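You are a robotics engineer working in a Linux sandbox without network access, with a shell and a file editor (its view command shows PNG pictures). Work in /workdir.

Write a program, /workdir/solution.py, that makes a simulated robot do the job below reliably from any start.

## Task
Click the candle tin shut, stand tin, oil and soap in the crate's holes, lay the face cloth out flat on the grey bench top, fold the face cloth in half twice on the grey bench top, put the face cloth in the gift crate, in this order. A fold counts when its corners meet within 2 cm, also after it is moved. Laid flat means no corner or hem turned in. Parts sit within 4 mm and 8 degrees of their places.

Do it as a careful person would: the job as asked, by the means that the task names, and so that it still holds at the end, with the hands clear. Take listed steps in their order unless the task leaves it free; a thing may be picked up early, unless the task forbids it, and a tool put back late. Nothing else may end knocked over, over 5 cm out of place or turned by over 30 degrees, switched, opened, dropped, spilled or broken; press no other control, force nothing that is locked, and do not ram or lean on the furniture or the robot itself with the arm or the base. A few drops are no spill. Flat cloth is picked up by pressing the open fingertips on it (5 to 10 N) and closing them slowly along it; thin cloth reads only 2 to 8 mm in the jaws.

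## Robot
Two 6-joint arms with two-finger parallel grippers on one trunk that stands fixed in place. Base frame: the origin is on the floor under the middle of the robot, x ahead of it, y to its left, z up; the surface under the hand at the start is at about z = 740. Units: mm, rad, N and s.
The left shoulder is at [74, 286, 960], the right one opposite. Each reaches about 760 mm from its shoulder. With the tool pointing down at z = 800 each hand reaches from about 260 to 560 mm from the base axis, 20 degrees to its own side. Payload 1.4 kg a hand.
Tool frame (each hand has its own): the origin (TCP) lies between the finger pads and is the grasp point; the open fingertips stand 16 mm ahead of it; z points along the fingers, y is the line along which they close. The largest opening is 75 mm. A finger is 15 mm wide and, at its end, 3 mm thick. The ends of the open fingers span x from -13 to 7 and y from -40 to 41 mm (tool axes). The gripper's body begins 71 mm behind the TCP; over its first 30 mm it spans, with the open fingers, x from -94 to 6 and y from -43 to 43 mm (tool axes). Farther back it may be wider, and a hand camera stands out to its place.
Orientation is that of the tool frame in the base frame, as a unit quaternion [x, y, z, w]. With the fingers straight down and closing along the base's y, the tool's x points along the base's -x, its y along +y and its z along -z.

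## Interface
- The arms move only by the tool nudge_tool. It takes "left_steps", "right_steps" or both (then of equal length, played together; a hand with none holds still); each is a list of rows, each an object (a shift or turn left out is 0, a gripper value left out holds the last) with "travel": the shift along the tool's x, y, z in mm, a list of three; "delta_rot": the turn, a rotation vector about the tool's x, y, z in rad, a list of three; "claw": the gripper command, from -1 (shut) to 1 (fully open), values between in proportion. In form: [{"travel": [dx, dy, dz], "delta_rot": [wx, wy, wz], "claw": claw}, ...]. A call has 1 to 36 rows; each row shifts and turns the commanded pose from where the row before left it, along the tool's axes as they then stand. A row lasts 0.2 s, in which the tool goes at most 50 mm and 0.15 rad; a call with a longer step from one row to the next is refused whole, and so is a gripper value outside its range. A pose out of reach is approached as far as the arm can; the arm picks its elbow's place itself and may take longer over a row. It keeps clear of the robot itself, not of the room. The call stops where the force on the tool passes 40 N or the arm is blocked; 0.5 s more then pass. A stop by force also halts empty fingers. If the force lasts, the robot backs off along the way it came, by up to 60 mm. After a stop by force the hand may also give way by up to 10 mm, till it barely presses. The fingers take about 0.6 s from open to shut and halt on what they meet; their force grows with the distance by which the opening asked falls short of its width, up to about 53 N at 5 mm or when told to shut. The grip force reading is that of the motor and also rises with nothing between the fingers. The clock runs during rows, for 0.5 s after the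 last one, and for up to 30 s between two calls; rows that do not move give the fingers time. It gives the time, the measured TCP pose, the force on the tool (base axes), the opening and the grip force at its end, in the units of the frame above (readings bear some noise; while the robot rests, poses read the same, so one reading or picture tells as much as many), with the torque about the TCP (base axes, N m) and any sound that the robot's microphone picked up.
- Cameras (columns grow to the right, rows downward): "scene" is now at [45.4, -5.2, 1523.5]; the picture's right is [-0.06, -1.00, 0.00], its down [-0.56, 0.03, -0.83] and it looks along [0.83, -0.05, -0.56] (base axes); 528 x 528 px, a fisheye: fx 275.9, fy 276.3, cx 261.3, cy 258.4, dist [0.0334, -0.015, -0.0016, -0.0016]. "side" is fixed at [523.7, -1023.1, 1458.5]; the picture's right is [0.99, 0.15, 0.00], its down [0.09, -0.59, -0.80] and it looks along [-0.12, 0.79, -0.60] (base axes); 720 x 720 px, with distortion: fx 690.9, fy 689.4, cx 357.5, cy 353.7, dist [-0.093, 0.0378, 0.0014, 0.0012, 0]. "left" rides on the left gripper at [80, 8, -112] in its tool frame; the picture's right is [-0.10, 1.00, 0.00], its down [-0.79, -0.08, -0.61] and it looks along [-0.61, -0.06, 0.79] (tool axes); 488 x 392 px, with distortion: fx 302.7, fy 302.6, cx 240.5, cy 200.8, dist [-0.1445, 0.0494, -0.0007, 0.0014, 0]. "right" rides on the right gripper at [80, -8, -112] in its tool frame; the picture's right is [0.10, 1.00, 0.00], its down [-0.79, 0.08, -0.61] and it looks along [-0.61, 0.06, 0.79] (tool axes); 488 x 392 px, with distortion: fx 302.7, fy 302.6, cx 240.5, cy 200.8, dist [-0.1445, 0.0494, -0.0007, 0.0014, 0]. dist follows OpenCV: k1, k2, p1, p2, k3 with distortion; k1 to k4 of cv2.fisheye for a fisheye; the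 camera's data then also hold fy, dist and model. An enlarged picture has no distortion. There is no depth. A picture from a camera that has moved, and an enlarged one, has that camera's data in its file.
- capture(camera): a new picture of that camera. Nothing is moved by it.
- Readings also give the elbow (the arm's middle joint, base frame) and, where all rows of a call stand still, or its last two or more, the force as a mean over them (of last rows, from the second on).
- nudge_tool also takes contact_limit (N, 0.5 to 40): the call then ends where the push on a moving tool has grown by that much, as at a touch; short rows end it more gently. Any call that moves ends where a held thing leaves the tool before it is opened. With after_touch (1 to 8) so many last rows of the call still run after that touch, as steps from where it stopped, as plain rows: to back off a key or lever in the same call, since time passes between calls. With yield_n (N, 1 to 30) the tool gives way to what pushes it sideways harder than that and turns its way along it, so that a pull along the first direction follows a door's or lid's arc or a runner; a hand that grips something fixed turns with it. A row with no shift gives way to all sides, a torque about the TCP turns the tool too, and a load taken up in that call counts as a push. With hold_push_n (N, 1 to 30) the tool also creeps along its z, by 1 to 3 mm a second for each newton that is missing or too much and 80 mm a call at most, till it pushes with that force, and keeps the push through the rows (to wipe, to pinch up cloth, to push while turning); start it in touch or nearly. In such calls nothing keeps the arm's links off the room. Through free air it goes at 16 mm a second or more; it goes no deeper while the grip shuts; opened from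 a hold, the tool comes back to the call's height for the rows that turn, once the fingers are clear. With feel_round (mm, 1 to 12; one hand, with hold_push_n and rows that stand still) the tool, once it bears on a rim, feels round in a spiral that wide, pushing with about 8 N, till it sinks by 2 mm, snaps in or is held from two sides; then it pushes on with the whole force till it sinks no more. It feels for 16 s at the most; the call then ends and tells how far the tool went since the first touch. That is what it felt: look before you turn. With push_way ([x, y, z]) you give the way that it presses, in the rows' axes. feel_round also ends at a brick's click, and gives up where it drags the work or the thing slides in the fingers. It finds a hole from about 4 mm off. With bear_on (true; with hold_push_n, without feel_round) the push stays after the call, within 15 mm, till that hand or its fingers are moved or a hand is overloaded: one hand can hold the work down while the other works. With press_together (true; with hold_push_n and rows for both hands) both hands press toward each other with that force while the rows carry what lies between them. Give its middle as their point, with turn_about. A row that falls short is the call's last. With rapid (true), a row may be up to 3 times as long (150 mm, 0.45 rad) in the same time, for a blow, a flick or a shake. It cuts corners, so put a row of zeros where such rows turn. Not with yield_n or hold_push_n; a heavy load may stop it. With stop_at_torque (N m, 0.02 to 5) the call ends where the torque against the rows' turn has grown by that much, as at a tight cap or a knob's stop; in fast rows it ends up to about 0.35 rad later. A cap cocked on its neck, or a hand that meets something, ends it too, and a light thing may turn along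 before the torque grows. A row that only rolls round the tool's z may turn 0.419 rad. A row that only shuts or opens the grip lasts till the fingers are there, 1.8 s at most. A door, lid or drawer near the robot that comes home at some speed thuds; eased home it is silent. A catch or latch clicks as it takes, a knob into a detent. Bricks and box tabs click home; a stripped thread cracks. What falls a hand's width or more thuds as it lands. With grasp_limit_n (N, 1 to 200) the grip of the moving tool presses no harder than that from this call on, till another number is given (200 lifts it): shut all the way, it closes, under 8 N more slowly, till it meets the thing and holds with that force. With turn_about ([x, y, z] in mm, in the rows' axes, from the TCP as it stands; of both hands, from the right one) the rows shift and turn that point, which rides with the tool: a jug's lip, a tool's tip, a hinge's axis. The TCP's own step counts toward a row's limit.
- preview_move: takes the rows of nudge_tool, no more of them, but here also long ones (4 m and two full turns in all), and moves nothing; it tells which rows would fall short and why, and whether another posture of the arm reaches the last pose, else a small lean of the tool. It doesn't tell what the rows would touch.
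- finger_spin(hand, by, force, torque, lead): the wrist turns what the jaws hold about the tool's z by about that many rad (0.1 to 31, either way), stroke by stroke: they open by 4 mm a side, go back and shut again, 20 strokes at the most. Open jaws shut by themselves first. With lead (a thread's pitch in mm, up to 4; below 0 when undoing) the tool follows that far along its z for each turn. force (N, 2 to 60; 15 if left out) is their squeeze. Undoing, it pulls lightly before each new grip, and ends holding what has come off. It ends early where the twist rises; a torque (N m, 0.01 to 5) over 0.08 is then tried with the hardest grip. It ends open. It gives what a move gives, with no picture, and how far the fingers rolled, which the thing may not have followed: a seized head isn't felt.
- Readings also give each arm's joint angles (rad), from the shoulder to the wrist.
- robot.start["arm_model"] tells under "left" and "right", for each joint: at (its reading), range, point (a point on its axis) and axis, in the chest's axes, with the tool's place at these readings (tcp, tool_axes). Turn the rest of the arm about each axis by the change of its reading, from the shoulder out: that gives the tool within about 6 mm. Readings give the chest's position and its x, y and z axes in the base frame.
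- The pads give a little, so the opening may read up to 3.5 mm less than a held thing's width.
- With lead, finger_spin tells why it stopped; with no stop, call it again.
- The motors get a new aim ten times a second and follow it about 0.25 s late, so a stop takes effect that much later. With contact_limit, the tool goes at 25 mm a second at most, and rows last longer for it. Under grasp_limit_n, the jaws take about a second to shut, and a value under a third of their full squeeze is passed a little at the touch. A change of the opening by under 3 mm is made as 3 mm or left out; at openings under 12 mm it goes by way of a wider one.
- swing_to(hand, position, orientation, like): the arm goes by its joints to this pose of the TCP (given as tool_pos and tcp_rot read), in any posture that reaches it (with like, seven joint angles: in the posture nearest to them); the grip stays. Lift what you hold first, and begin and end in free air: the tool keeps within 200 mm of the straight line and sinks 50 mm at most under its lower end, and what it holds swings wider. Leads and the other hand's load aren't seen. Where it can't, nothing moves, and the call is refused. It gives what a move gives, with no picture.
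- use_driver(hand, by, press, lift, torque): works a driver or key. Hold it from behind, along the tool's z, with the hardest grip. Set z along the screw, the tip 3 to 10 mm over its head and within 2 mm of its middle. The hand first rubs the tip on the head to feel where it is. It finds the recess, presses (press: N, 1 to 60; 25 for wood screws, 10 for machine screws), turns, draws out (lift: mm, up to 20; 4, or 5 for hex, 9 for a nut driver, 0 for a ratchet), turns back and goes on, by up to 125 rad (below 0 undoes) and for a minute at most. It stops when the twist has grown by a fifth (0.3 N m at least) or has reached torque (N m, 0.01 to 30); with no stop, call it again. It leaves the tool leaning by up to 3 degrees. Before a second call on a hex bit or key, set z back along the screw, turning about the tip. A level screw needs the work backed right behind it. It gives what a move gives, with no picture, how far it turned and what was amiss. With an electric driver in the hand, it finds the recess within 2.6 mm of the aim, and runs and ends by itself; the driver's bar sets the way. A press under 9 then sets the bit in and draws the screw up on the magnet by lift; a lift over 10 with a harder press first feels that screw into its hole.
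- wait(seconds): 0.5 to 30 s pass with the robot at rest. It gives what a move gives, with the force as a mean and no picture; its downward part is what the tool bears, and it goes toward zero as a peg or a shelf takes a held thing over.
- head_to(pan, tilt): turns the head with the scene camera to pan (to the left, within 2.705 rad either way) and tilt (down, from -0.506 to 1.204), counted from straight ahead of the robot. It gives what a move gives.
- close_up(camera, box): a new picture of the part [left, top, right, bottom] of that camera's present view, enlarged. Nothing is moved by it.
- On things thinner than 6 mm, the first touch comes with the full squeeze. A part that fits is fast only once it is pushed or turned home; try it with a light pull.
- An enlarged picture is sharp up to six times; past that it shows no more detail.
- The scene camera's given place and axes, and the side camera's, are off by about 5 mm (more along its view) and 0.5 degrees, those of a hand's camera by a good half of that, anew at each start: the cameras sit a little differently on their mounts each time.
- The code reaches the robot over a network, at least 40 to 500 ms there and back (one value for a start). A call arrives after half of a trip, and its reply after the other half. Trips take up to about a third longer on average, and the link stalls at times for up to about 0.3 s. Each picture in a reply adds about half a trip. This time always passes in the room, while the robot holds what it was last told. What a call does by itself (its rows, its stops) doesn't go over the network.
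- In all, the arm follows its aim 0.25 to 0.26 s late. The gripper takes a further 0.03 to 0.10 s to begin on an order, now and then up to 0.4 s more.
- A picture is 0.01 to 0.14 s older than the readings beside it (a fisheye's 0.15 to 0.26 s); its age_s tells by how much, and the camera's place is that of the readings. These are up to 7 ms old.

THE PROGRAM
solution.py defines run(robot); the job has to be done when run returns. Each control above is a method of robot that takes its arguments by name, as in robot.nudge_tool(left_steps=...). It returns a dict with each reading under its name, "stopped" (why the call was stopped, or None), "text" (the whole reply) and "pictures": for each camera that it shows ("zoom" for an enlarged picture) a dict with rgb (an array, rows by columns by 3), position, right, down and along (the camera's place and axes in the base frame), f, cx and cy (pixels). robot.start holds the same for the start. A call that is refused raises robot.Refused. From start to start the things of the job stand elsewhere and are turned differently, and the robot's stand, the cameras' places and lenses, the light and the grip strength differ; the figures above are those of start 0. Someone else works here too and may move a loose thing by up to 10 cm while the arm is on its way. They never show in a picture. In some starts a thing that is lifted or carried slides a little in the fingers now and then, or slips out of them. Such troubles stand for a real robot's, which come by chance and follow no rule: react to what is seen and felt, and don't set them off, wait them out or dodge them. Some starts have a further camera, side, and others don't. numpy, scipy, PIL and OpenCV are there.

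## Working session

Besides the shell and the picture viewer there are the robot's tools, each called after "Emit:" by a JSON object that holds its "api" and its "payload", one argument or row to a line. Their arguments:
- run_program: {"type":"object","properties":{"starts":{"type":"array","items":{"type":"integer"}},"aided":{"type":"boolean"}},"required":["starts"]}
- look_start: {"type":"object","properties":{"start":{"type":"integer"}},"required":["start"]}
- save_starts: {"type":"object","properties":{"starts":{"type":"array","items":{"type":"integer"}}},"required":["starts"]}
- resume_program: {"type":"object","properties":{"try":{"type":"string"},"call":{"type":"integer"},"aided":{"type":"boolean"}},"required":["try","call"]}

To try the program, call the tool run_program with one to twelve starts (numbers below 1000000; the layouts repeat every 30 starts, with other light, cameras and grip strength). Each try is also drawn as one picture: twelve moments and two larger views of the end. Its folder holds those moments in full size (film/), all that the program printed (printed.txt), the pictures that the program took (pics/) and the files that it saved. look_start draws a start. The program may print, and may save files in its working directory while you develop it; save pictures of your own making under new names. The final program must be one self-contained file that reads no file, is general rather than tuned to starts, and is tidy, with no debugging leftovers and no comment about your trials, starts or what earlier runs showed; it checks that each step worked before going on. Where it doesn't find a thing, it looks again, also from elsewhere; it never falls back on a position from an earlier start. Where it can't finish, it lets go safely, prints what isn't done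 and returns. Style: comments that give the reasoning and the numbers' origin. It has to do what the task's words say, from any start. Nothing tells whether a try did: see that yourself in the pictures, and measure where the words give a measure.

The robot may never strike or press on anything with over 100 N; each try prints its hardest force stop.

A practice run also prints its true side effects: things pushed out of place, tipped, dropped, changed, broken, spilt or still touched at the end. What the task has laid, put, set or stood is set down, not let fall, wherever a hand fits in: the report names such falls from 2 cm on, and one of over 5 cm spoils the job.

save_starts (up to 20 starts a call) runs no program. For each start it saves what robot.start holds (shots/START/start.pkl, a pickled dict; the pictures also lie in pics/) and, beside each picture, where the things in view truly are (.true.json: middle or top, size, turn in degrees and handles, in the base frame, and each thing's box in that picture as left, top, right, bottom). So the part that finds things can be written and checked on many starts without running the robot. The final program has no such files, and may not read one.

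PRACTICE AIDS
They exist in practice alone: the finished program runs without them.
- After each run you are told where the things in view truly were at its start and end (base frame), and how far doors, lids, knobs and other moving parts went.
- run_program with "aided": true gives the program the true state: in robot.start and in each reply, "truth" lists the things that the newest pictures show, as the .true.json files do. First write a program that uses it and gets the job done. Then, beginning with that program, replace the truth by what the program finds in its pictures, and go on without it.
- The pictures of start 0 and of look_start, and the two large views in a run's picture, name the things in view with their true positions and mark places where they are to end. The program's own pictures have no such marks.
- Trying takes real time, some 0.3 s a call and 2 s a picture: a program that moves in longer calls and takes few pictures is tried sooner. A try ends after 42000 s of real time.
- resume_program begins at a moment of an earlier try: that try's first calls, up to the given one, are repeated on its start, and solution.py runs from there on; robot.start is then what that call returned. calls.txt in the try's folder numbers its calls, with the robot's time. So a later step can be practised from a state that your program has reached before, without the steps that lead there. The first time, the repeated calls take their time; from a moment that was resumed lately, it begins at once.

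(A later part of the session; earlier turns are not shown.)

```bash
cd /workdir; cat src/52_crate.py
```

```text
# ------------------------------------------------------- sliding the crate
# Where the crate's holes or bay are out of reach, or it stands where the cloth is to be folded, a
# hand pinches its wall and slides it over the bench. At the end it is slid back.
WALL_OPENING = 19.0

Drag = namedtuple("Drag", "arm grip path blocking cloth_met cost")


def wall_grips():
    """TCP poses in the crate's frame with the jaws across a wall and the fingertips above the block."""
    x, y = CRATE.X - CRATE.WALL / 2, CRATE.Y - CRATE.WALL / 2
    spots = [((along * x, side * y), 0.0) for side in (1, -1) for along in (-0.8, -0.4, 0, 0.35, 0.78)]
    spots += [((side * x, along * y), np.pi / 2) for side in (1, -1) for along in (-0.72, -0.35, 0, 0.35, 0.72)]
    grips = [(at_height(xy, CRATE.BLOCK_TOP + 3), tool(line + way, tilt))
             for xy, line in spots for way in (0, np.pi) for tilt in (0, 0.3, 0.55, 0.75, 0.9)]
    return np.array([pose(tips - FINGERTIP * R[:, 2] + 6 * abs(R[2, 0]) * UP, R) for tips, R in grips])


def swept(path):
    return [solid(T, (-CRATE.X, CRATE.X), (-CRATE.Y, CRATE.Y), (-10, 100)) for T in path]


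def overhang(rig, crates):
    """How far the crate, at each of these poses, stands out beyond the bench's edges."""
    return (abs(apply(inv(rig.bench) @ crates, CRATE.hulls[0][:4])[..., :2]) - BENCH).max((-1, -2))


def cloth_points(rig):
    return np.array([at_height((x, y) + turn(2, yaw)[:2, :2] @ p, TABLE + 10) for x, y, yaw, a, b, *_ in rig.cloth
                     for p in along_loop(rectangle(a, b, 0)[:, :2], 25)[0]]).reshape(-1, 3)


def plan_drag(rig, goals, costs, clearing=np.inf):
    """The cheapest straight slide of the crate to one of the goals, or None. Loose things that it
    would meet cost extra, as they have to be moved first, and cloth on the bench costs `clearing`."""
    crate, grips = rig.places[CRATE], wall_grips()
    loose = [thing for thing in rig.places if thing is not CRATE and not is_seated(rig, thing)]
    cloth = cloth_points(rig)
    cloth = cloth[:0] if len(cloth) and distance(cloth.mean(0), swept([crate])) < 0 else cloth
    costs = costs + norm((goals - crate)[:, :3, 3]) / 500 + swerve(crate, goals) / 2
    costs = np.where(overhang(rig, goals) < max(overhang(rig, crate), -12) + 2, costs, np.inf)
    # A grip near the line through the crate's middle has the least twist to bear.
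    tilts = np.arcsin(norm(grips[:, :2, 2]))
    choices = {}
    for arm in rig.arms:
        within = np.nonzero(np.minimum(arm.slack(crate @ grips), arm.slack(backed(crate @ grips, 25, 30))) > 0.04)[0]
        room = rig.room(arm, crate @ grips[within], WALL_OPENING, rig.other(arm).rest,
                        rig.things() + rig.cloth + [rig.wall()]) if len(within) else np.zeros(0)
        choices[arm] = within[room > 1.5]
    best = Drag(None, None, None, None, None, np.inf)
    for goal, cost in sorted(zip(goals, costs), key=lambda pair: pair[1])[:400]:
        if cost >= best.cost:
            break
        path = np.concatenate([crate[None], between(crate, goal, int(rows_needed(crate, goal, 30)) + 2)])

        def met(points, radius):
            return distance(points, swept(path[1:])) < np.minimum(distance(points, swept(path[:1])) - 2, radius + 25)

        blocking = [thing for thing in loose if met(apply(rig.places[thing], thing.middle), 1.3 * thing.radius)]
        cloth_met = met(cloth, 0).any()
        cost += 0.8 * len(blocking) + (clearing if cloth_met else 0)
        for arm, ks in choices.items() if cost < best.cost else ():
            lever = abs(cross2(grips[ks, :2, 3], unit((inv(crate) @ goal)[:2, 3])))
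            slack = arm.slack(path[:, None] @ grips[ks]).min(0)
            total = cost + 0.5 * tilts[ks] + lever / 300 + np.where(slack > 0.04, 0, np.inf)
            solids = rig.things(but=[thing for thing in rig.places if thing not in loose or thing in blocking])
            for k in np.argsort(total)[:4]:
                if total[k] < best.cost and rig.room(arm, path @ grips[ks[k]], WALL_OPENING, rig.other(arm).rest,
                                                     solids + [rig.wall()]).min() > 8:
                    best = Drag(arm, grips[ks[k]], path, blocking, cloth_met, total[k])
    return best if best.arm else None


def nearby_crates(rig):
    """Poses that the crate might be slid to, clear of the robot's shoulder plate above the bench."""
    rng, crate, n = np.random.default_rng(4), rig.places[CRATE], 8000
    size = rng.uniform(0.15, 1, n)
    crates = pose(crate[:3, 3] + at_height(rng.normal(0, 190, (n, 2)) * size[:, None], 0),
                  turn(2, yaw_of(crate) + rng.uniform(-1.3, 1.3, n) * size))
    rim = at_height(along_loop(CRATE.lines[0], 50)[0], 120)
    return crates[(distance(apply(crates, rim), OWN_BODY).min(-1) > 45) & (overhang(rig, crates) < 30)]


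def slide_crate(rig, goals, costs, clearing=np.inf):
    """Slides the crate to the best of the goals; if something is in the way, moves that instead."""
    drag = plan_drag(rig, goals, costs, clearing)
    if drag is None:
        raise NoWay("the crate cannot be slid to a better place")
    if drag.cloth_met:
        return clear_cloth(rig, swept(drag.path))
    if drag.blocking:
        return move_thing(rig, drag.blocking[0], rig.places[drag.blocking[0]][:3, 3], swept(drag.path))
    arm, crate = drag.arm, rig.places[CRATE]
    log("drag", arm.name, fmt(crate @ drag.grip), fmt(crate), "->", fmt(drag.path[-1]), drag.cost)  #D
    T = crate @ drag.grip
    rig.travel({arm: backed(T, 25, 30), rig.other(arm): rig.other(arm).rest}, WALL_OPENING)
    shift, share = sight_base(rig, arm, CRATE, fingertips(T))
    if share < 0.35:
        raise Trouble("the crate is not where it was")
    T = shifted(T, (shift @ T - T)[:3, 3] * (1, 1, 0))
    rig.crate_home = crate if rig.crate_home is None else rig.crate_home
    seated = [thing for thing in (TIN, OIL, SOAP) if is_seated(rig, thing)]
    try:
        rig.move({arm: backed(T, 8, 14)}, 20)
        if settle(rig, arm, T, contact_limit=8):
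            raise Trouble("the fingers met something at the crate's wall")
        rig.still([arm], [-1, None], grasp_limit_n=200)
        log("wall", arm.opening, arm.force)  #D
        if not 1.5 < arm.opening < CRATE.WALL + 3:
            raise Trouble("the crate's wall is not in the fingers")
        hold = inv(crate) @ arm.T
        rig.move({arm: drag.path[1:] @ hold}, 16)
        rig.move({arm: drag.path[-1] @ hold}, 16)
        log("dragged", arm.opening, arm.force, fmt(arm.T @ inv(hold)))  #D
        rig.places[CRATE] = standing((arm.T @ inv(hold))[:2, 3], yaw_of(arm.T @ inv(hold)))
        rig.places.update({thing: seat_of(rig, thing) for thing in seated})
    finally:
        rig.still([arm], [claw_for(WALL_OPENING), None])
        rig.move({arm: [backed(arm.T, 8, 18), backed(arm.T, 25, 35)]}, 15)


def beyond_reach(crates, points, reach):
    """By how much points of the crate, at each of its poses, are farther than `reach` from both arms."""
    spots = apply(crates, at_height(points, 0))[..., :2]
    return np.maximum(np.min([norm(spots - arm_base(side)[:2]) for side in (1, -1)], 0) - reach, 0).sum(-1)


def restore_crate(rig):
    """Slides the crate back to well within the 5 cm and 30 degrees allowed."""
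    for _ in range(7):
        with rig.attempt():
            look_round(rig, [])
            home, crate = rig.crate_home, rig.places[CRATE]
            if norm((crate - home)[:3, 3]) < 25 and swerve(home, crate) < 0.25:
                return
            goals = np.concatenate([between(crate, home, 30)[15:], nearby_crates(rig)])
            slide_crate(rig, goals, norm((goals - home)[:, :3, 3]) / 25 + 4 * swerve(home, goals))
    raise Trouble("the crate is not back in its place")
```

```bash
cd /workdir; cat src/80_job.py src/65_laying.py
```

```text
# ------------------------------------------------------------------ the job

def loose_things(rig):
    return [OIL, SOAP] + ([TIN] if rig.lid_on else [OPEN_TIN, LID])


def cloth_is_near(rig):
    return distance(cloth_points(rig), rig.things()).min() < 200


def clear_cloth(rig):
    """Carries the cloth away from the crate and the small things, lifting it straight up from them."""
    outline = look_at_cloth(rig)
    try:
        home = apply(flat_sites(rig)[0][0], (135, 0, 0))[:2]
    except Trouble:
        home = apply(rig.bench, (0, 250, 0))[:2]
    corners = sorted(outline.corners, key=lambda c: rig.chance.normal(0, 0.3) - c.merit)[:5]
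    for clearance, corner in product((80, 45, 22), corners):
        carry = plan_corner_lay(rig, corner, home, 0.0, clearance)
        if carry:
            log_carry(carry)  #D
            return carry.run().let_go(APART)
    raise Trouble("the cloth cannot be moved out of the way")


def cover_tin(rig):
    """Puts the lid on the tin; or first brings the one that is the harder to reach nearer."""
    places = {LID: rig.places[LID], OPEN_TIN: shifted(rig.places[OPEN_TIN], UP * LID_SEAT)}
    plan = plan_transfer(rig, LID, [places[OPEN_TIN]], most_tilt=0.45)
    if plan and plan.cost < 0.75:
        return carry_to(rig, LID, plan, put_lid_on)
    aloft = {thing: shifted(T, UP * 80) for thing, T in places.items()}
    plans = {LID: plan_transfer(rig, LID, [aloft[LID]]),
             OPEN_TIN: plan_transfer(rig, LID, [places[OPEN_TIN]], start=aloft[OPEN_TIN])}
    easy, hard = sorted(places, key=lambda thing: plans[thing].cost if plans[thing] else np.inf)
    move_thing(rig, hard, at_height([350, np.clip(places[easy][1, 3], -300, 300)], 0))


def stand_in_hole(rig, thing):
    """Puts a thing in its hole; or first nearer to the hand that reaches the hole; or slides the
    crate so that its holes come within reach. Tilted by more than 31 degrees, a hand's camera is
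    too low to see a hole well."""
    seat = seat_of(rig, thing)
    side = min((1, -1), key=lambda side: norm(seat[:3, 3] - arm_base(side)))
    handy = arm_base(side) + 330 * unit(seat[:3, 3] - arm_base(side))
    start = standing(handy, bearing(handy - arm_base(side)), TABLE + 100)
    holes = [HOLES[other.name] for other in (TIN, OIL, SOAP) if not is_seated(rig, other)]
    for tilt in (0.55, 0.65, 1.0):
        plan, fresh = [plan_transfer(rig, thing, [seat], start=T, most_tilt=tilt) for T in (None, start)]
        if plan and (not fresh or plan.cost < fresh.cost + 0.6):
            return carry_to(rig, thing, plan, insert)
        if fresh:
            return move_thing(rig, thing, handy)
        goals = nearby_crates(rig)
        costs = beyond_reach(goals, holes, 560) / 25 + np.minimum(room_costs(rig, goals), 5) / 2
        if beyond_reach(rig.places[CRATE], holes, 560) > 20 and plan_drag(rig, goals, costs):
            return slide_crate(rig, goals, costs)
    raise NoWay(f"no hand can stand the {thing.name} in its hole")


def fill_crate(rig):
    """Shuts the tin and stands the three things in their holes. Each round looks afresh and does
    the next thing that is needed, so whatever went wrong or was moved is simply done again. Where
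    that leads nowhere, the cloth is taken to be in the way."""
    failures = setbacks = 0
    for _ in range(30):
        blocked, missing = isinstance(rig.trouble, NoWay) or failures % 3 == 2, []
        with rig.attempt():
            missing = look_round(rig, loose_things(rig))
            todo = [thing for thing in (TIN, OIL, SOAP) if not is_seated(rig, thing)]
            if not todo:
                return
            if missing or blocked and cloth_is_near(rig):
                clear_cloth(rig)
            elif not rig.lid_on:
                cover_tin(rig)
            elif not rig.tin_shut:
                press_lid(rig)
            else:
                stand_in_hole(rig, todo[0])
        failures = failures + 1 if rig.trouble else 0
        setbacks += bool(rig.trouble) + 2 * bool(missing)
        budget()  #D
        if setbacks > 14:
            break
    raise rig.trouble or Trouble(f"the {missing[0].name} is nowhere to be seen" if missing else "nothing helped")


def room_costs(rig, crates):
    """For each pose of the crate, what it costs to fold the cloth beside it and to reach its bay."""
    sites, costs = flat_sites(rig, but=rig.places)
    spots = apply(sites[::4], np.vstack([HEMS[::2], at_height([(325, -150), (325, 0), (325, 150)], 10)]))
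    gaps = [(abs(apply(inv(crates), points)[..., :2]) - (CRATE.X, CRATE.Y)).max(-1).min(-1) for points in spots]
    folding = np.where(np.less(gaps, 35), np.inf, costs[::4, None] + np.maximum(np.subtract(70, gaps), 0) / 30).min(0)
    return folding + beyond_reach(crates, [BAY], 500) / 20


def make_room(rig):
    """Slides the crate if it stands where the cloth has to be folded, or its bay is out of reach.
    Where no good place can be reached, the cloth is moved out of the way, and a poorer one will do."""
    cleared = False
    for _ in range(5):
        blocked = isinstance(rig.trouble, NoWay) and not cleared
        with rig.attempt():
            look_round(rig, [])
            goals = np.concatenate([rig.places[CRATE][None], nearby_crates(rig)])
            costs = room_costs(rig, goals)
            log("room", costs[0], costs.min())  #D
            if costs[0] < costs.min() + 2.5:
                return
            good, better = (np.where(costs < min(costs[0] - 1.5, costs.min() + margin), costs, np.inf) for margin in (2, 6))
            if blocked:
                cleared = True
                clear_cloth(rig)
            elif not cleared or plan_drag(rig, goals, better):
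                slide_crate(rig, goals, better if cleared else good)
            else:
                return


def pack_cloth(rig):
    """Lays the cloth flat, folds it twice and puts it in the crate. If its corners are not seen to
    meet, all that is done again; each time a little less certainty is asked for."""
    for wanted in (0.8, 0.8, 0.7, 0.7, 0.6, 0.6, 0.5, 0.4):
        misplaced = isinstance(rig.trouble, NoWay)
        with rig.attempt():
            make_room(rig)
            stack = fold_again(rig, fold_once(rig, lay_flat(rig, misplaced)))
            stack = check_fold(rig, stack, (0, 0, 1, 1), wanted)
            check_fold(rig, stow(rig, stack), (1, 1, 1, 1), wanted)
            return
    raise rig.trouble


def run(robot):
    rig = Rig(robot)
    steps = [(survey, "finding the bench and the crate"),
             (fill_crate, "shutting the tin and standing tin, oil and soap in the crate"),
             (pack_cloth, "laying the cloth flat, folding it twice and putting it in the crate")]
    for k, (step, _) in enumerate(steps):
        with rig.attempt():
            step(rig)
        if rig.trouble:
            print(f"Stopped, as {rig.trouble}. Not done:", "; ".join(words for _, words in steps[k:]))
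            break
    if rig.crate_home is not None:
        with rig.attempt():
            restore_crate(rig)
        if rig.trouble:
            print("Not done: sliding the crate back to its place")
    with rig.attempt():
        rig.travel({arm: arm.rest for arm in rig.arms}, WIDE_OPEN)


# ---------------------------------------------------- laying the cloth flat
SQUARE = [(-15, -150), (285, -150), (285, 150), (-15, 150)]        # the flat cloth, from its held hem
HEMS = at_height(along_loop(np.array(SQUARE, float), 30)[0], 10)
HANDY = np.array([400.0, 80.0])     # where both hands reach the flat cloth best
INSET = 13.0            # a pinch this far from a hem has its outer finger on the bench beside it
UNROLL = (12, 3, 4)     # the drift with which such a pinch is let go
APART = (0, 14, 0)


def folding_costs(rig, middles):
    """What it costs the two hands to fold a cloth along the x of frames at its middle. It may come
    to lie 20 mm off, so they keep well away from the robot's body."""
    total = abs(yaw_of(middles) + 0.1) * 1.2
    for arm, (x, free) in product(rig.arms, ((-130, 0.0), (115, 1.0))):
        options = [holding(arm, middles, (x, 132 * arm.side), R, free, 0.0, 0.08) for R, _ in closing_along(0)]
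        total = total + np.min([cost + np.maximum(32 - arm.leeway(T), 0) ** 2 / 200 for T, cost in options], 0)
    return total


def can_lay(rig, sites):
    """On which of the sites two hands can lay a hem down, clear of the wall, the robot and each other."""
    frames, left = stations(sites, [(325, 330), (0, 2)]), np.sign(sites[:, 1, 1])[:, None, None]
    options = []
    for arm in rig.arms:
        options.append([holding(arm, frames, left * (0, 132 * arm.side), R, 1.0, 0.6, 0.16) for R, _ in closing_along(0)])
        for T, cost in options[-1]:
            cost[(gap(arm.body(T, 38.0), [rig.wall()]) < (9, WALL_ROOM + 2)) | (arm.leeway(T) < 9)] = np.inf
    return np.any([(np.isfinite(a + b) & (apart(rig.arms[0], A, rig.arms[1], B, 38.0) > 9)).all(-1)
                   for (A, a), (B, b) in product(*options)], 0)


def flat_sites(rig, but=()):
    """Places for the flat cloth, and their costs: those of folding it there, away from the robot."""
    sites = free_sites(rig, SQUARE, [(350, -150), (350, 150)], HANDY, but=but)
    middles = apply(sites, [(135, 0, 0)])[:, 0]
    yaws = wrap(yaw_of(sites) + 0.3, QUARTER) - 0.3
    costs = folding_costs(rig, standing(middles, yaws)) + norm(middles[:, :2] - HANDY) / 100
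    costs += np.maximum(70 - distance(apply(sites, HEMS), rig.things(but)).min(-1), 0) / 30
    best = np.argsort(costs)[:np.isfinite(costs).sum()]
    best = best[np.unique(np.geomspace(1, len(best), 700).astype(int) - 1)] if len(best) else best
    best = best[can_lay(rig, sites[best])] if len(best) else best
    if not len(best):
        raise NoWay("there is no room on the bench for the cloth within both hands' reach")
    return sites[best], costs[best]


def corner_spot(corner, hem, reach):
    """Where to pinch a corner, next to its edge `hem`, with fingertips that stand within `reach`."""
    inward = np.array([-hem[1], hem[0]]) * (1 if hem is corner.first else -1)
    if corner.angle < 1.1:          # a narrow tip is simply taken between the fingers
        return corner.xy + (reach + 8) * hem + 12 * inward
    return corner.xy + reach * (hem / np.tan(min(corner.angle, 2.0) / 2) + inward)


def hem_pairs(outline):
    """Pairs of corners with what may be a hem between them, each with its merit. One of them may
    be turned under: that still opens the cloth far enough to show a better hem."""
    pairs = []
    for a, b in permutations(outline.corners, 2):
        length, edge = norm(b.xy - a.xy), outline.edge(a.index, b.index)
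        bow = abs(cross2(edge - a.xy, unit(b.xy - a.xy))).max()
        if CLOTH - 90 < length < CLOTH + 15 and bow < 38:
            merit = np.clip(sorted((a.merit, b.merit)), -1, 2.5) @ (0.6, 0.4)
            if outline.area > 0.8 * CLOTH ** 2:
                merit -= abs(a.angle - QUARTER) + abs(b.angle - QUARTER)
            pairs.append((merit - bow / 25 - max(CLOTH - 15 - length, 0) / 50, a, b))
    return pairs


def plan_hem_lay(rig, outline, a, b, sites, costs, across=0.2):
    """Both hands take a hem by its corners, let the cloth hang and draw it out over the bench."""
    opening = 38.0 if outline.area > 0.8 * CLOTH ** 2 else 33.0
    spots = [corner_spot(a, a.first, opening / 2 + 5), corner_spot(b, b.second, opening / 2 + 5)]
    start = standing(np.mean(spots, 0), bearing(spots[1] - spots[0]) + QUARTER)
    half = norm(spots[1] - spots[0]) / 2
    # The ridge that a pinch raises takes some cloth; wrinkles in the hem give some back.
    wide = half - 8 + np.clip((CLOTH - norm(b.xy - a.xy)) / 2, 0, 6)
    grips = closing_along(0) + closing_along(QUARTER, across)       # it buckles badly on the bias
    pinches = [Pinch((0, side * half), (0, side * wide), grips, opening) for side in (1, -1)]
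    # The hands travel farther than they sink, so that the cloth is drawn taut behind them.
    lay = [(325, 330), (320, 285), (265, 240), (185, 160), (110, 82), (55, 30), (22, 10), (0, 2)]
    return plan_carry(rig, start, pinches, [(5, 40), (60, 180), (90, 320)],
                      sites, costs + 0.5 * (sites[:, 0, 0] > 0), lay, 0.6)


def plan_turn_over(rig, a, b, sites, costs):
    """Takes a hem of the open cloth and lays it out upside down. The hem's flap then lies on top,
    where it unrolls by itself, and the next hem to be taken is the other one."""
    start = edge_frame(a.xy, b.xy) @ pose([INSET, 0, 0])
    half = norm(b.xy - a.xy) / 2 - 16
    pinches = [Pinch((0, side * half), (0, side * (half + 2)), closing_along(0), 36.0) for side in (1, -1)]
    lay = [(-315, 320), (-310, 275), (-255, 230), (-178, 155), (-105, 82), (-52, 36), (-20, 20), (0, 14)]
    sites = sites @ pose([29, 0, 0], turn(2, np.pi))
    return plan_carry(rig, start, pinches, [(5, 40), (50, 180), (60, 315)],
                      sites, costs + 0.5 * swerve(start, sites), lay, 0.3)


def plan_corner_lay(rig, corner, home, askew, clearance=22):
    """One hand lets the cloth hang from a corner. Drawn out sideways from there it lies doubled
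    along its diagonal, as a triangle with two hems free."""
    inward = unit(corner.first + corner.second)
    start = standing(corner.xy + 29 * inward, bearing(inward))
    grips = closing_along(QUARTER, askew) + closing_along(QUARTER / 2, 0.5) + closing_along(-QUARTER / 2, 0.5)
    plans = []
    for side in (1, -1):        # the side of the track on which the triangle's apex comes to lie
        sites = free_sites(rig, [(-20, 0), (255, 125 * side), (385, -135 * side)], [(440, -70), (440, 70)], home, clearance)
        costs = norm(apply(sites, [(200, 0, 0)])[:, 0, :2] - home) / 100 + 1 - side * sites[:, :2, 1] @ unit(home)
        best, yaw = np.argsort(costs)[:200], -side * QUARTER
        lay = [(420, 410, yaw), (420, 350, yaw), (330, 220, yaw), (220, 110, 0.9 * yaw), (100, 35, 0.7 * yaw), (0, 8, 0.5 * yaw)]
        plans.append(plan_carry(rig, start, [Pinch((0, 0), (0, 0), grips, 36.0)],
                                [(5, 40), (60, 200), (100, 400)], sites[best], costs[best], lay))
    return cheapest(plans)


def plan_fetch(rig, outline, home):
    """Where no corner is to be had, as in the crate, one hand takes the cloth by its middle and
    sets it down in the open. The fingertips begin above a stack of four layers."""
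    start = standing(outline.centre, yaw_of(rig.places[CRATE]), TABLE + 17)
    sites = free_sites(rig, rectangle(100, 100, 0)[:, :2], [(140, -60), (140, 60)], home)
    costs = norm(sites[:, :2, 3] - home) / 100 + 0.2 * swerve(start, sites)
    best = np.argsort(costs)[:200]
    return plan_carry(rig, start, [Pinch((0, 0), (0, 0), tilted_along(0) + tilted_along(QUARTER), 65.0)],
                      [(0, 40), (0, 270)], sites[best], costs[best], [(60, 280), (50, 110), (0, 30)])


def smooth_corners(rig, outline):
    """Strokes the ends of the shortest hem apart, where pinches have left it wrinkled."""
    k = np.argmin(outline.sides)
    points = np.roll(outline.rim[outline.quad], -k, 0)
    for corner, other, beyond in (points[[0, 1, 3]], points[[1, 0, 2]]):
        out = unit(corner - other)
        stroke(rig, corner - 14 * out + 12 * unit(beyond - corner), out * ((CLOTH - outline.sides[k]) / 2 + 4), LAYER)


def lay_flat(rig, anew=False):
    """Lays the cloth out again and again until it is seen to lie flat: by a hem if one shows, else
    by a corner. With `anew` it is laid out at least once."""
    sites, costs = flat_sites(rig)
    home, last, stuck, area = apply(sites[0], (135, 0, 0))[:2], np.zeros(2), 0, 0.0
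    smoothed, missed = anew, False
    for k in range(16):
        outline = look_at_cloth(rig)
        if outline.lies_flat() and k >= anew:
            return outline
        budget()  #D
        smoothed = not smoothed and outline.lies_flat(40)
        stuck = stuck + 1 if abs(outline.area - area) < 0.08 * CLOTH ** 2 else 0
        area, carry = outline.area, None
        with rig.attempt():
            if smoothed:
                smooth_corners(rig, outline)
                continue
            opened, drift = area > 0.8 * CLOTH ** 2, APART
            pairs = [(merit + rig.chance.normal(0, 0.1 + 0.2 * min(stuck, 2)) - 2 * (norm((a.xy + b.xy) / 2 - last) < 90), a, b)
                     for merit, a, b in hem_pairs(outline)]
            for merit, a, b in sorted(pairs, key=lambda pair: -pair[0])[:4]:
                if carry is None and opened and merit > -1.3:
                    carry = plan_turn_over(rig, a, b, sites, costs)
                    drift = UNROLL if carry else drift
                    log("turn over", a.xy, b.xy, merit, bool(carry))  #D
                if carry is None and merit > -1.3 and (stuck < 2 or opened):
                    carry = plan_hem_lay(rig, outline, a, b, sites, costs)
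                    log("hem", a.xy, b.xy, merit, bool(carry))  #D
            # Hung from any point, the cloth's lowest point is a real corner: so the far end comes next.
            for corner in sorted(outline.corners, key=lambda c: rig.chance.normal(0, 0.2) - c.merit + 2 * (norm(c.xy - last) < 60))[:5]:
                if carry is None:
                    carry, stuck = plan_corner_lay(rig, corner, home, 1.0 * missed), 0
                    log("corner", corner.xy, corner.merit, bool(carry))  #D
            carry = carry or plan_fetch(rig, outline, home)
            if carry is None:
                break
            log_carry(carry)  #D
            carry.run().let_go(drift)
            last = carry.site[:2, 3]
        missed = bool(rig.trouble) and not missed
    raise Trouble("the cloth would not lie flat")
```

```bash
cd /workdir; cat src/70_folding.py
```

```text
# -------------------------------------------------------- folding the cloth
MEET = 20.0                         # how near the corners have to be, from the task

# The cloth folded twice: its corners from the bottom layer up, how far each may be off, the two
# directions that point out of it there (away from the second fold and from the first), and what it lies on.
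Stack = namedtuple("Stack", "corners doubt axes floor")
SETTLING = np.array([(-2, -7), (0, -7), (5, -7), (0, 0)])      # how hanging from a pinch shifts its corners
# Its open end then hangs down by 73 mm. Lowered like that, the bottom layer would be tucked under.
# So it is let down outside the crate and drawn in over the wall, which turns it outward.
STOW_LIFT = [(0, 40), (10, 175)]
STOW_LAY = [(x, height, 0, x / 13) for x, height in
            [(132, 180)] * 3 + [(132, 102), (108, 80), (60, 58), (42, 46), (25, 35), (12, 27), (0, 22)]]


def edge_frame(left, right):
    return standing((left + right) / 2, bearing(left - right) - QUARTER)


def near_first(rig, outline):
    """The four corners, anticlockwise from the left end of the hem that is the easiest to fold over."""
    orders = [np.roll(outline.rim[outline.quad], -k, 0) for k in range(4)]
    yaws = np.array([yaw_of(edge_frame(a, b)) for a, b, _, _ in orders])
    return orders[np.argmin(np.minimum(folding_costs(rig, standing(outline.centre, yaws)), 9) + 0.1 * abs(yaws))]


def plan_first_fold(rig, corners, drag, aside):
    """Draws the cloth so far towards the robot, then lifts its near hem over to the far one, in an
    arc so low that it drags no more. Held 60 mm high, the hem reaches 22 mm less far."""
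    a, b, c, d = corners
    half = norm(a - b) / 2 - 16
    pinches = [Pinch((0, y * half), (0, y * (half - 4)), tilted_along(0), 36.0) for y in (1, -1)]
    lift = [(0, 30), (min(22 - drag, 0), 60)] if drag else [(22, 30)]
    lift += [(62 - drag, 75), (110 - drag, 90)]
    return plan_carry(rig, edge_frame(a, b) @ pose([INSET, 0, 0]), pinches, lift,
                      (edge_frame(d, c) @ pose([-60 - drag, aside, 0]))[None], np.zeros(1), [(-62, 74), (-22, 43), (0, 18)])


def fold_once(rig, outline, aside=-7.5):
    """Both hands carry the near hem over to the far one. The pinch drags the cloth by a varying
    amount, so each hand looks at its far corner just before the layers touch; after that they
    cling together. Gives the four corners: right below, right above, left above, left below."""
    a, b, c, d = corners = near_first(rig, outline)
    axes = ahead, left = edge_frame(d, c)[:2, :2].T
    # The second fold needs the strip's middle within about 450 mm, and all of it on the bench.
    room = min((apply(inv(rig.bench), at_height([a + d, b + c], 0) / 2)[:, 0].min() + BENCH[0] - 30)
               / (ahead @ rig.bench[:2, 0]), (c + d)[0] / 2 - 75 - 450)
    drags = [drag for drag in np.arange(min(room, 130), 25, -25)] + [0]
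    carry, drag = next(((carry, drag) for drag in drags for carry in [plan_first_fold(rig, corners, drag, aside)] if carry),
                       (None, 0))
    if carry is None:
        raise NoWay("the hands cannot fold the cloth where it lies")
    log("drag", drag)  #D
    below = {arm: corner - (11 + drag) * ahead for arm, corner in zip(rig.arms, (d, c))}

    def aim():
        misses = []
        for arm in rig.arms:
            view = rig.hand_view(arm)
            below[arm] = lying_corner(view, below[arm], ahead, arm.side * left)
            save_view(rig, view, "f1_hand", corner=below[arm], u=ahead, w=arm.side * left)  #D
            # The unrolled corner comes to lie about 40 mm ahead of the fingertips.
            misses.append(axes @ (below[arm] - fingertips(carry.tracks[arm][-1])[:2]) - (39.5 + 1.5 * arm.side, -aside))
        misses = np.array(misses)
        misses[:, 1] = misses[:, 1].mean()      # the hem does not stretch
        log("aim", misses.ravel())  #D
        return dict(zip(rig.arms, misses @ axes))

    watch(rig, carry, "f1", edge_frame(d, c) @ pose([-drag, 0, 0]), (a, b, c, d))  #D
    carry.run(aim).let_go(UNROLL)
    pairs = []
    for arm, view in zip(rig.arms, look_down(rig, {arm: at_height(xy, TABLE + 12) for arm, xy in below.items()})):
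        out = np.array([ahead, arm.side * left])
        envelope = lying_corner(view, below[arm], *out, 14)
        above = top_corner(view, envelope, *out, 14)
        # Where the lower layer does not stick out, it lies where it was seen before.
        hidden = out @ (envelope - above) < 3
        pairs.append([above, envelope + (hidden * np.minimum(out @ (below[arm] - envelope), 0)) @ out])
        save_view(rig, view, "f1_down", corner=below[arm], u=out[0], w=out[1], found=pairs[-1], envelope=envelope)  #D
    log("pairs", ints(np.diff(pairs, axis=1)[:, 0] @ axes.T))  #D
    if norm(np.diff(pairs, axis=1)).max() > MEET + 1:
        raise Trouble("the corners of the first fold do not meet")
    return np.array(pairs[1][::-1] + pairs[0])


def plan_second_fold(rig, corners, inside=68.0):
    """Plans to carry the strip's left end over to the right one, and gives the Stack to be expected."""
    taken = corners[2:].mean(0)
    yaw = bearing(corners[:2].mean(0) - taken)
    axes = turn(2, yaw)[:2, :2].T
    inset = 18 + ((corners[2:] - taken) @ axes[0]).min()
    # The strip is dragged a little, and its unrolled end comes to lie 27 mm farther from the
    # fingertips than it was. It is aimed 4 mm aside, since the top layer creeps out when it is stowed.
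    still = corners[:2] - 9.5 * axes[0]
    start = standing(taken, yaw) @ pose([inset, -inside, 0])
    site = standing(still.mean(0), yaw) @ pose([-27 - inset, -4 - inside, 0])
    span = norm((site - start)[:2, 3])
    carry = plan_carry(rig, start, [Pinch((0, 0), (0, 0), tilted_along(0), 48.0)],
                       [(0.1 * span, 30), (0.28 * span, 0.29 * span), (0.5 * span, 0.4 * span)], site[None], np.zeros(1),
                       [(-0.28 * span, 0.29 * span + 15), (-0.1 * span, 55), (0, 30)])
    if carry is None:
        raise NoWay("no hand can fold the cloth again where it lies")
    # The inner layer has the shorter way round the fold, and comes out 21 mm longer.
    inner = (axes @ (corners[2] - corners[3]) * (-1, 1) + (21, 0)) @ axes
    return carry, Stack(np.vstack([still, still.mean(0) + inner / 2, still.mean(0) - inner / 2]), (4, 4, 4, 2), axes, TABLE)


def fold_again(rig, corners):
    carry, stack = plan_second_fold(rig, corners)
    watch(rig, carry, "f2", standing(corners[0], yaw_of(carry.start)))  #D
    carry.run().let_go((12, 0, 4), 44.0)
    return stack


def sight_stack(rig, stack):
    """Where the folded cloth's top corner is, and the corner of all its layers together."""
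    outline, out = look_at_cloth(rig, 4, stack.floor), stack.axes.sum(0)
    extent = np.ptp(outline.rim @ stack.axes.T, axis=0)
    log("extent", extent, outline.area / CLOTH ** 2)  #D
    trace(rig, "after")  #D
    if abs(extent - CLOTH / 2).max() > 45:
        raise Trouble("the cloth does not lie folded in four")
    within_crate = abs(apply(inv(rig.places[CRATE]), at_height(outline.rim, 0))[:, :2]) < (CRATE.X, CRATE.Y)
    if stack.floor > TABLE + 1 and not within_crate.all():
        raise Trouble("the cloth does not lie within the crate")
    guess, height = outline.rim[np.argmax(outline.rim @ out)], stack.floor - TABLE + 3.5 * LAYER
    point = at_height(guess - 8 * out, stack.floor + 15)
    # The right hand has measured the lower corners, so it sees best how the upper ones lie to them.
    arm = min(rig.arms, key=lambda arm: overhead(rig, arm, point, rig.other(arm).rest)[1] + 15 * arm.side)
    view, = look_down(rig, {arm: point})
    rim = Outline(view, 4, stack.floor).rim
    envelope = lying_corner(view, rim[np.argmax(rim @ out - 0.5 * np.maximum(norm(rim - guess) - 30, 0))], *stack.axes, height)
    top = top_corner(view, envelope, *stack.axes, height)
    save_view(rig, view, "q_down", envelope=envelope, top=top, u=stack.axes[0], w=stack.axes[1], stack=tuple(stack), idx=DEBUG.get("idx"), arm=arm.name, extent=extent, guess=guess)  #D
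    return top, envelope


def judge(stack, envelope):
    """Of the ways in which the corners may lie, those that fill the envelope: gives the Stack that
    they make on average, and the share of them in which all four corners meet."""
    doubt = np.array(stack.doubt)[:, None]
    ways = stack.corners @ stack.axes.T + doubt * np.random.default_rng(6).normal(size=(40000, 4, 2))
    misfit = norm(ways.max(1) - stack.axes @ envelope + 2) / 2.5
    weights = np.exp(-misfit ** 2 / 2) + 1e-9
    meet = norm(ways[:, :, None] - ways[:, None]).max((1, 2)) < MEET
    corners = np.average(ways, 0, weights) @ stack.axes
    return stack._replace(corners=corners), weights @ meet / (weights.sum() + 2)


def check_fold(rig, stack, moved, wanted):
    """Looks at the folded cloth, whose `moved` layers go by where its top one is seen. Gives it as
    seen, if the chance that its corners meet is as high as wanted."""
    top, envelope = sight_stack(rig, stack)
    stack, chance = judge(stack._replace(corners=stack.corners + np.outer(moved, top - stack.corners[3])), envelope)
    log("CHANCE", chance, ints((stack.corners - top) @ stack.axes.T), "env", ints(stack.axes @ (envelope - top)))  #D
    if chance < wanted:
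        raise Trouble("the folded cloth's corners do not meet")
    return stack


def stow_start(stack):
    """One wide pinch takes all four layers, in a ridge along the second fold."""
    return standing(stack.corners.mean(0) - (95, 66) @ stack.axes, bearing(stack.axes[0]), stack.floor + 12)


def bay_sites(crates):
    """The three sites in a crate's bay: one for each wall that the cloth may come in over."""
    return crates[..., None, :, :] @ pose(BAY, turn(2, np.arange(1, 4) * QUARTER)) @ pose([-20, 0, 0])


def plan_stow(rig, stack):
    start, sites = stow_start(stack), bay_sites(rig.places[CRATE])
    return plan_carry(rig, start, [Pinch((0, 0), (0, 0), tilted_along(0), WIDE_OPEN)], STOW_LIFT,
                      sites, swerve(start, sites) / 20, STOW_LAY)


def stowing_costs(rig, stack, crates):
    """Roughly what stowing would cost with the crate at each of these poses."""
    start, frames = stow_start(stack), stations(bay_sites(crates), [STOW_LAY[0], STOW_LAY[3], STOW_LAY[-1]])
    best = np.full(len(crates), np.inf)
    for arm, (R, penalty) in product(rig.arms, tilted_along(0)):
        first, swing = holding(arm, start, (0, 0), R, 0.0)
        if np.isfinite(swing) and arm.leeway(first) > 7:
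            T, cost = holding(arm, frames, (0, 0), R, 1.0, 0.0, 0.16)
            near_wall = gap(arm.body(T, 20.0), [rig.wall()]) < (14, 14, WALL_ROOM + 8)
            cost = np.where(near_wall | (arm.leeway(T) < 15), np.inf, cost) @ (0.15, 0.15, 1)
            best = np.minimum(best, penalty + swing + (cost + swerve(start, frames[..., -1, :, :]) / 20).min(-1))
    return best


def stow(rig, stack):
    """Puts the folded cloth in the crate's bay, and gives the Stack to be expected there. At full
    stretch the hand has to swing while it lays the cloth down, so the crate is slid nearer first."""
    for enough in (0.36, 0.6, np.inf, None):
        look_round(rig, [])
        carry, goals = plan_stow(rig, stack), nearby_crates(rig)
        if enough is None or carry and carry.cost < enough:
            break
        goals = goals[np.argsort(beyond_reach(goals, [BAY], 540), kind="stable")[:1200]]
        costs = stowing_costs(rig, stack, goals)
        costs[(rows_needed(rig.places[CRATE], goals, 20) < 2) | (costs > (carry.cost - 0.15 if carry else 9))] = np.inf
        log("stow slide", carry and carry.cost, costs.min())  #D
        if not plan_drag(rig, goals, 6 * costs):
            break
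        with rig.attempt():
            slide_crate(rig, goals, 6 * costs)
    if carry is None:
        raise NoWay("no hand can carry the folded cloth to the crate")
    watch(rig, carry, "st", carry.start)  #D
    carry.run().press_open()
    moved = carry.site @ inv(carry.start)
    corners = apply(moved, at_height(stack.corners + SETTLING @ stack.axes, 0))[:, :2]
    return Stack(corners, (5, 5, 5, 2), stack.axes @ moved[:2, :2].T, carry.site[2, 3])
```

```bash
cd /workdir; cat src/60_cloth_moves.py
```

```text
# ------------------------------------------------------ carrying the cloth
# Most work on the cloth is one kind of move: pinch it, lift it, and draw it down onto a site.
# The pinches ride in a frame whose x points from them to the cloth's body.

# Its place in that frame, at the start and once the cloth hangs, the hand's possible orientations
# in it (each with a cost), and the opening to begin with: 30 mm gathers one layer, 60 mm all.
Pinch = namedtuple("Pinch", "at spread grips opening")
Hold = namedtuple("Hold", "pinch R")
HOVER = 75.0
WALL_ROOM = 33.0                    # at a carry's end, for correcting the aim and letting go
GRIPPED = 1.2                       # empty jaws read under 1 mm, cloth 2 mm or more
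QUARTER = np.pi / 2


def closing_along(line, cost=0.0):
    return [(tool(line + QUARTER), cost), (tool(line - QUARTER), cost)]


def tilted_along(line):
    """Grips whose jaws close along a line, at several tilts; the carry keeps the one it begins with."""
    return [(tool(line + way, tilt), 0.4 * abs(tilt)) for way in (QUARTER, -QUARTER) for tilt in (0, 0.25, 0.5, 0.7)]


def fingertips(T):
    return T[..., :3, 3] + FINGERTIP * T[..., :3, 2]


def reaching(arm, tips, R, free=1.0, swing=0.0, step=0.04):
    """Poses with the fingertips at `tips`, swung outward from the orientation R as the reach needs
    (else by `swing`), and their cost, which is infinite out of reach. Unless `free`, the jaws stay
    level, and the arm keeps 20 mm of its stretch in hand, so that it can push."""
    hinge, jaws = at_height(heading(bearing(tips - arm_base(arm.side)) - np.pi / 2), 0), R[..., 1]
    level = jaws * (jaws * hinge).sum(-1, keepdims=True)
    swings = np.arange(-0.32, 1.3, step)
    R = rotmat(unit(level + np.asarray(free)[..., None] * (hinge - level))[..., None, :] * swings[:, None]) @ R[..., None, :, :]
    T = pose(tips[..., None, :] - FINGERTIP * R[..., 2] + 6 * abs(R[..., 2:, 0]) * UP, R)      # the tip is 12 mm wide
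    lowest = apply(T, [(100, 0, -105), (-94, 45, -56), (-94, -45, -56)])[..., 2].min(-1)     # camera and body
    bent = arm.joints(T)[..., 2] > 0.8 - 0.22 * np.asarray(free)[..., None]
    cost = abs(swings - np.asarray(swing)[..., None])
    cost = np.where((arm.slack(T) > 0.1) & bent & (lowest > TABLE + 18), cost, np.inf)
    return np.take_along_axis(T, cost.argmin(-1)[..., None, None, None], -3)[..., 0, :, :], cost.min(-1)


def stations(frame, rows):
    """Poses in a frame, from rows of x and height, and perhaps yaw and y."""
    x, height, yaw, y = np.array([tuple(row) + (0, 0)[:4 - len(row)] for row in rows], float).T
    return frame[..., None, :, :] @ pose(np.c_[x, y, height], turn(2, yaw))


def course(start, lift, site, lay):
    """Frames in small steps up from the start and down onto the site, and how many lead up to over the site."""
    keys = np.concatenate([stations(start, lift), stations(site, lay)])
    pieces = [between(A, B, int(rows_needed(A, B, 22)) + 1) for A, B in zip(keys, keys[1:])]
    return np.concatenate(pieces), sum(map(len, pieces[:len(lift)]))


def holding(arm, frames, at, R, free=1.0, swing=0.0, step=0.04):
    """The poses and costs of a hand that rides in the frames."""
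    tips = (frames @ np.concatenate([at_height(at, 0), np.ones(np.shape(at)[:-1] + (1,))], -1)[..., None])[..., :3, 0]
    swing = swing * np.minimum((tips[..., 2] - TABLE) / 250, 1)
    return reaching(arm, tips, frames[..., :3, :3] @ R, free, swing, step)


def downward(arms):
    """Straight down in the tools' axes, as a way to push. Two hands share one."""
    return unit(-sum(arm.T[2, :3] for arm in arms)).tolist()


def closing(arms):
    """Gripper commands that shut the fingers slowly, by 5 mm a row."""
    return [claw_for(w) for w in np.r_[np.arange(max(arm.opening for arm in arms) - 5, 8, -5), 0]]


def free_sites(rig, footprint, run, around, clearance=22, but=()):
    """Frames, many with the middle of `footprint` near the point `around`, in which that lies on the
    bench, clear of its edges, of the things and of the robot's shoulder plate, which would hide it.
    `run` are points that the hanging cloth passes."""
    rng, n = np.random.default_rng(2), 24000
    middles = around + rng.normal(0, 1, (n, 2)) * rng.uniform(40, 240, (n, 1))
    sites = standing(middles, rng.uniform(-np.pi, np.pi, n)) @ pose(at_height(-np.mean(footprint, 0), 0))
    sites = sites[np.min([norm(sites[:, :2, 3] - arm_base(side)[:2]) for side in (1, -1)], 0) < 720]
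    for points, edge in ((footprint, 14), (run, -25)):
        sites = sites[(BENCH - abs(apply(inv(rig.bench) @ sites, at_height(points, 0))[..., :2])).min((1, 2)) > edge]
    for points, plate in ((footprint, 45), (run, 25)):
        spots = apply(sites, at_height(np.vstack([points, along_loop(np.array(points, float), 30)[0]]), 10))
        sites = sites[((distance(spots + 120 * UP, OWN_BODY) > plate)
                       & (distance(spots, [rig.wall()]) > 22) & (distance(spots, rig.things(but)) > clearance)).all(-1)]
    return sites[:2500]


class Carry:
    """A planned move of the cloth: which hand holds where, and the poses that it goes through."""

    def __init__(self, rig, holds, start, lift, site, lay, swing=0.0):
        self.rig, self.holds, self.start, self.site = rig, holds, start, site
        self.frames, self.top = course(start, [(0, 8)] + lift, site, lay)
        progress = np.clip(np.arange(len(self.frames)) / self.top, 0, 1)[:, None]
        free = np.maximum.accumulate(np.clip((self.frames[:, 2, 3] - TABLE - 15) / 60, 0, 1))
        self.tracks, self.down, self.feasible = {}, {}, True
        for arm, (pinch, R) in holds.items():
            at = pinch.at + progress ** 3 * np.subtract(pinch.spread, pinch.at)
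            self.tracks[arm], cost = holding(arm, self.frames, at, R, free, swing)
            # Hands that lean towards each other come in from their own sides.
            at = pinch.at - np.outer([40, 15, 0], R[:2, 2])
            self.down[arm], reach = holding(arm, stations(start, [(0, HOVER), (0, 35), (0, 0)]), at, R,
                                            np.array([1, 0.3, 0]))
            self.feasible &= np.isfinite(cost.sum() + reach.sum())

    def clear(self):
        """Whether the arms keep clear of everything but the bench and the crate's floor."""
        rig = self.rig
        solids = [s for s in rig.things() if s[-1] > TABLE + CRATE.FLOOR + 1] + [rig.wall()]
        ways = {arm: np.concatenate([self.down[arm], self.tracks[arm][::2], self.tracks[arm][-1:]]) for arm in self.holds}
        for arm, way in ways.items():
            other = rig.other(arm)
            beside = ways.get(other, np.broadcast_to(other.rest, way.shape))
            if rig.room(arm, way, self.holds[arm].pinch.opening, beside, solids).min() < 7:
                return False
            if gap(arm.body(way[-1]), [rig.wall()]) < WALL_ROOM:
                return False
        return True

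    def gather(self, arms, settle, push):
        """Presses the open fingertips on the cloth and closes them along it, as the task says."""
        for _ in range(4):          # cloth that slips under a fingertip may end the call early
            reply = self.rig.still(arms, [None] * settle + closing(arms), push_way=downward(arms), hold_push_n=push)
            if reply["stopped"]: log("   gather stop:", reply["stopped"][:100], [fmt(a.T) for a in arms])  #D
            if max(norm(fingertips(arm.T) - fingertips(self.down[arm][2])) for arm in arms) > 32:
                raise Trouble("the fingertips slid off their spot on the cloth")
            if not reply["stopped"]:
                return
            settle = 0

    def pinch(self):
        """Hands that push the same way pinch together. A miss is tried again, a little wider and firmer."""
        rig, arms = self.rig, list(self.holds)
        for attempt in range(3):
            opening = min(self.holds[arms[0]].pinch.opening + 5 * attempt, WIDE_OPEN)
            rig.move({arm: [self.down[arm][1], shifted(self.down[arm][2], UP * (5 + opening / 7))] for arm in arms},
                     16, opening)
            trace(rig, "down")  #D
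            settle, push = (5, 8) if opening < 50 else (8, 9)
            alike = norm(arms[0].T[2, :3] - arms[-1].T[2, :3]) < 0.35
            for group in [arms] if alike else [[arm] for arm in arms]:
                self.gather(group, settle, push + attempt)
            for arm in arms:  #D
                log("pinch", attempt, opening, arm.name, fmt(arm.T), "off", fingertips(arm.T) - fingertips(self.down[arm][2]), "w", arm.opening, arm.force)  #D
            arms = [arm for arm in arms if arm.opening < GRIPPED]
            if not arms:
                return
            rig.move({arm: shifted(arm.T, UP * 15) for arm in arms}, 10)
        raise Trouble("the cloth could not be pinched")

    def follow(self, first, last):
        """Goes along a part of the tracks; after a stop, on from the nearest pose. Cloth that one
        hand loses early is put back, so that it keeps its shape."""
        for _ in range(4):
            stopped = self.rig.move({arm: track[first:last] for arm, track in self.tracks.items()}, 30)
            first += np.argmin(sum(norm(track[first:last, :3, 3] - arm.T[:3, 3]) for arm, track in self.tracks.items()))
            lost = [arm.opening < GRIPPED for arm in self.holds]
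            if any(lost) and first < self.top:
                self.rig.move({arm: track[first::-1] for arm, track in self.tracks.items()}, 30)
            if all(lost) or any(lost) and first < self.top:
                raise Trouble("the cloth slipped out")
            if not stopped:
                return
        raise Trouble("the cloth could not be carried on")

    def let_go(self, drift=(0, 0, 0), opening=36.0):
        """Opens the fingers while they drift on, apart and up, which draws out what the pinches had gathered."""
        rig, tracks = self.rig, {}
        for arm in self.holds:
            outward = unit(arm.T[:3, 3] - rig.other(arm).T[:3, 3]) * (1, 1, 0) * (len(self.holds) - 1)
            by = np.array(drift) @ [self.site[:3, 0], outward, UP] + UP * abs(arm.T[2, 1]) * opening / 2
            keys = [arm.T]
            for tips in fingertips(arm.T) + np.array([by, by + 20 * UP, by + HOVER * UP + 20 * outward]):
                T, cost = reaching(arm, tips, keys[-1][:3, :3])
                T = shifted(T, tips - fingertips(T))
                keys.append(T if cost < 0.35 and min(gap(arm.body(T), [rig.wall()]), arm.leeway(T)) > 5 else keys[-1])
            tracks[arm] = np.concatenate([between(A, B, n) for A, B, n in zip(keys, keys[1:], (6, 3, 4))])
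        rig.play(tracks, [claw_for(w) for w in np.linspace(max(arm.opening for arm in tracks) + 5, opening, 5)])

    def press_open(self):
        """Opens the fingers wide while they press lightly, which flattens a thick ridge."""
        rig, (arm,) = self.rig, self.holds
        claws = [claw_for(w) for w in np.arange(arm.opening + 5, WIDE_OPEN + 4, 4)]
        rig.still([arm], [None] * 4 + claws + [None] * 2, hold_push_n=3.0, push_way=downward([arm]))
        trace(rig, "opened")  #D
        rig.move({arm: [shifted(arm.T, 30 * UP), backed(arm.T, 20, 60)]}, 25, WIDE_OPEN)

    def run(self, aim=None):
        """Does all but let go. `aim` is asked over the site by how much each hand's way down has to be shifted."""
        self.rig.travel({arm: self.down[arm][0] if arm in self.holds else arm.rest for arm in self.rig.arms},
                        max(hold.pinch.opening for hold in self.holds.values()))
        try:
            self.pinch()
            trace(self.rig, "pinched")  #D
            self.follow(0, 5)       # a poor pinch fails on the first centimetres
            if aim:
                self.follow(5, self.top)
                trace(self.rig, "hung")  #D
                ramp = np.clip((np.arange(len(self.frames)) + 1 - self.top) / 3, 0, 1)[:, None]
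                self.tracks = {arm: shifted(self.tracks[arm], ramp * at_height(by, 0)) for arm, by in aim().items()}
            self.follow(self.top if aim else 5, None)
            trace(self.rig, "laid")  #D
        except Trouble:
            self.let_go()
            raise
        return self


def plan_carry(rig, start, pinches, lift, sites, costs, lay, swing=0.0):
    """The cheapest clear Carry, or None. `lift` is its way up from the frame `start`, `lay` its way
    down onto one of the sites, each of which has a cost of its own."""
    near, far = stations(start, [(0, 0), lift[-1]]), stations(sites, [lay[0], lay[-1]])
    plans = []
    for arms in permutations(rig.arms, len(pinches)):
        choices = []
        for arm, pinch in zip(arms, pinches):
            options = []
            for R, penalty in pinch.grips:
                first = holding(arm, near, pinch.at, R, np.array([0, 1]), swing)[1]
                if np.isfinite(first.sum()):
                    last = holding(arm, far, pinch.spread, R, 1.0, swing, 0.16)[1]
                    options.append((Hold(pinch, R), penalty + first[0] + last @ (0.3, 1)))
            choices.append(options)
        for chosen in product(*choices):
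            total = costs + sum(cost for _, cost in chosen)
            if len(arms) == 2:      # the left hand stays on the left, or nearly
                left = np.sign(arms[0].side * pinches[0].at[1])
                across = np.minimum(left * sites[:, 1, 1], left * start[1, 1])
                total = total + np.where(across < -0.35, np.inf, np.maximum(-across, 0))
            best = np.argsort(total)[:np.isfinite(total).sum()]
            plans += [(total[i], dict(zip(arms, [hold for hold, _ in chosen])), sites[i])
                      for i in best[[k * k for k in range(10) if k * k < len(best)]]]
    for total, holds, site in sorted(plans, key=lambda plan: plan[0])[:60]:
        carry = Carry(rig, holds, start, lift, site, lay, swing)
        if carry.feasible and carry.clear():
            carry.cost = total
            return carry


def cheapest(plans):
    return min(filter(None, plans), key=lambda carry: carry.cost, default=None)


def stroke(rig, spot, by, level, push=2.5):
    """Slides the top layer, which lies `level` above the bench, with the tips of the shut fingers."""
    tips = at_height([spot, spot, spot + by, spot + by], TABLE + level + np.array([55, 3, 3, 55]))
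    plans = []
    for arm, off in product(rig.arms, np.arange(-1.6, 1.7, 0.4)):
        way, cost = reaching(arm, tips, tool(bearing(tips[0] - arm_base(arm.side)) + off))
        if np.isfinite(cost.sum()) and rig.room(arm, way, 0.0, rig.other(arm).rest, rig.things() + [rig.wall()]).min() > 4:
            plans.append((cost[1] + 0.1 * abs(off) + norm(arm.T[:3, 3] - tips[0]) / 3000, arm, way))
    if not plans:
        raise Trouble("no hand can stroke the cloth there")
    _, arm, way = min(plans, key=lambda plan: plan[0])
    rig.travel({arm: way[0]}, 0.0)
    rig.move({arm: way[1]}, 16)
    end = shifted(arm.T, at_height(by, 0))
    track = np.concatenate([[arm.T] * 4, between(arm.T, end, int(norm(by) / 4) + 2), [end]])
    rig.play({arm: track}, hold_push_n=push, push_way=downward([arm]))
    log("stroke", arm.name, "by", by, "went", fingertips(arm.T) - tips[1], arm.force)  #D
    rig.move({arm: [shifted(arm.T, UP * 15), way[3]]}, 15)
```

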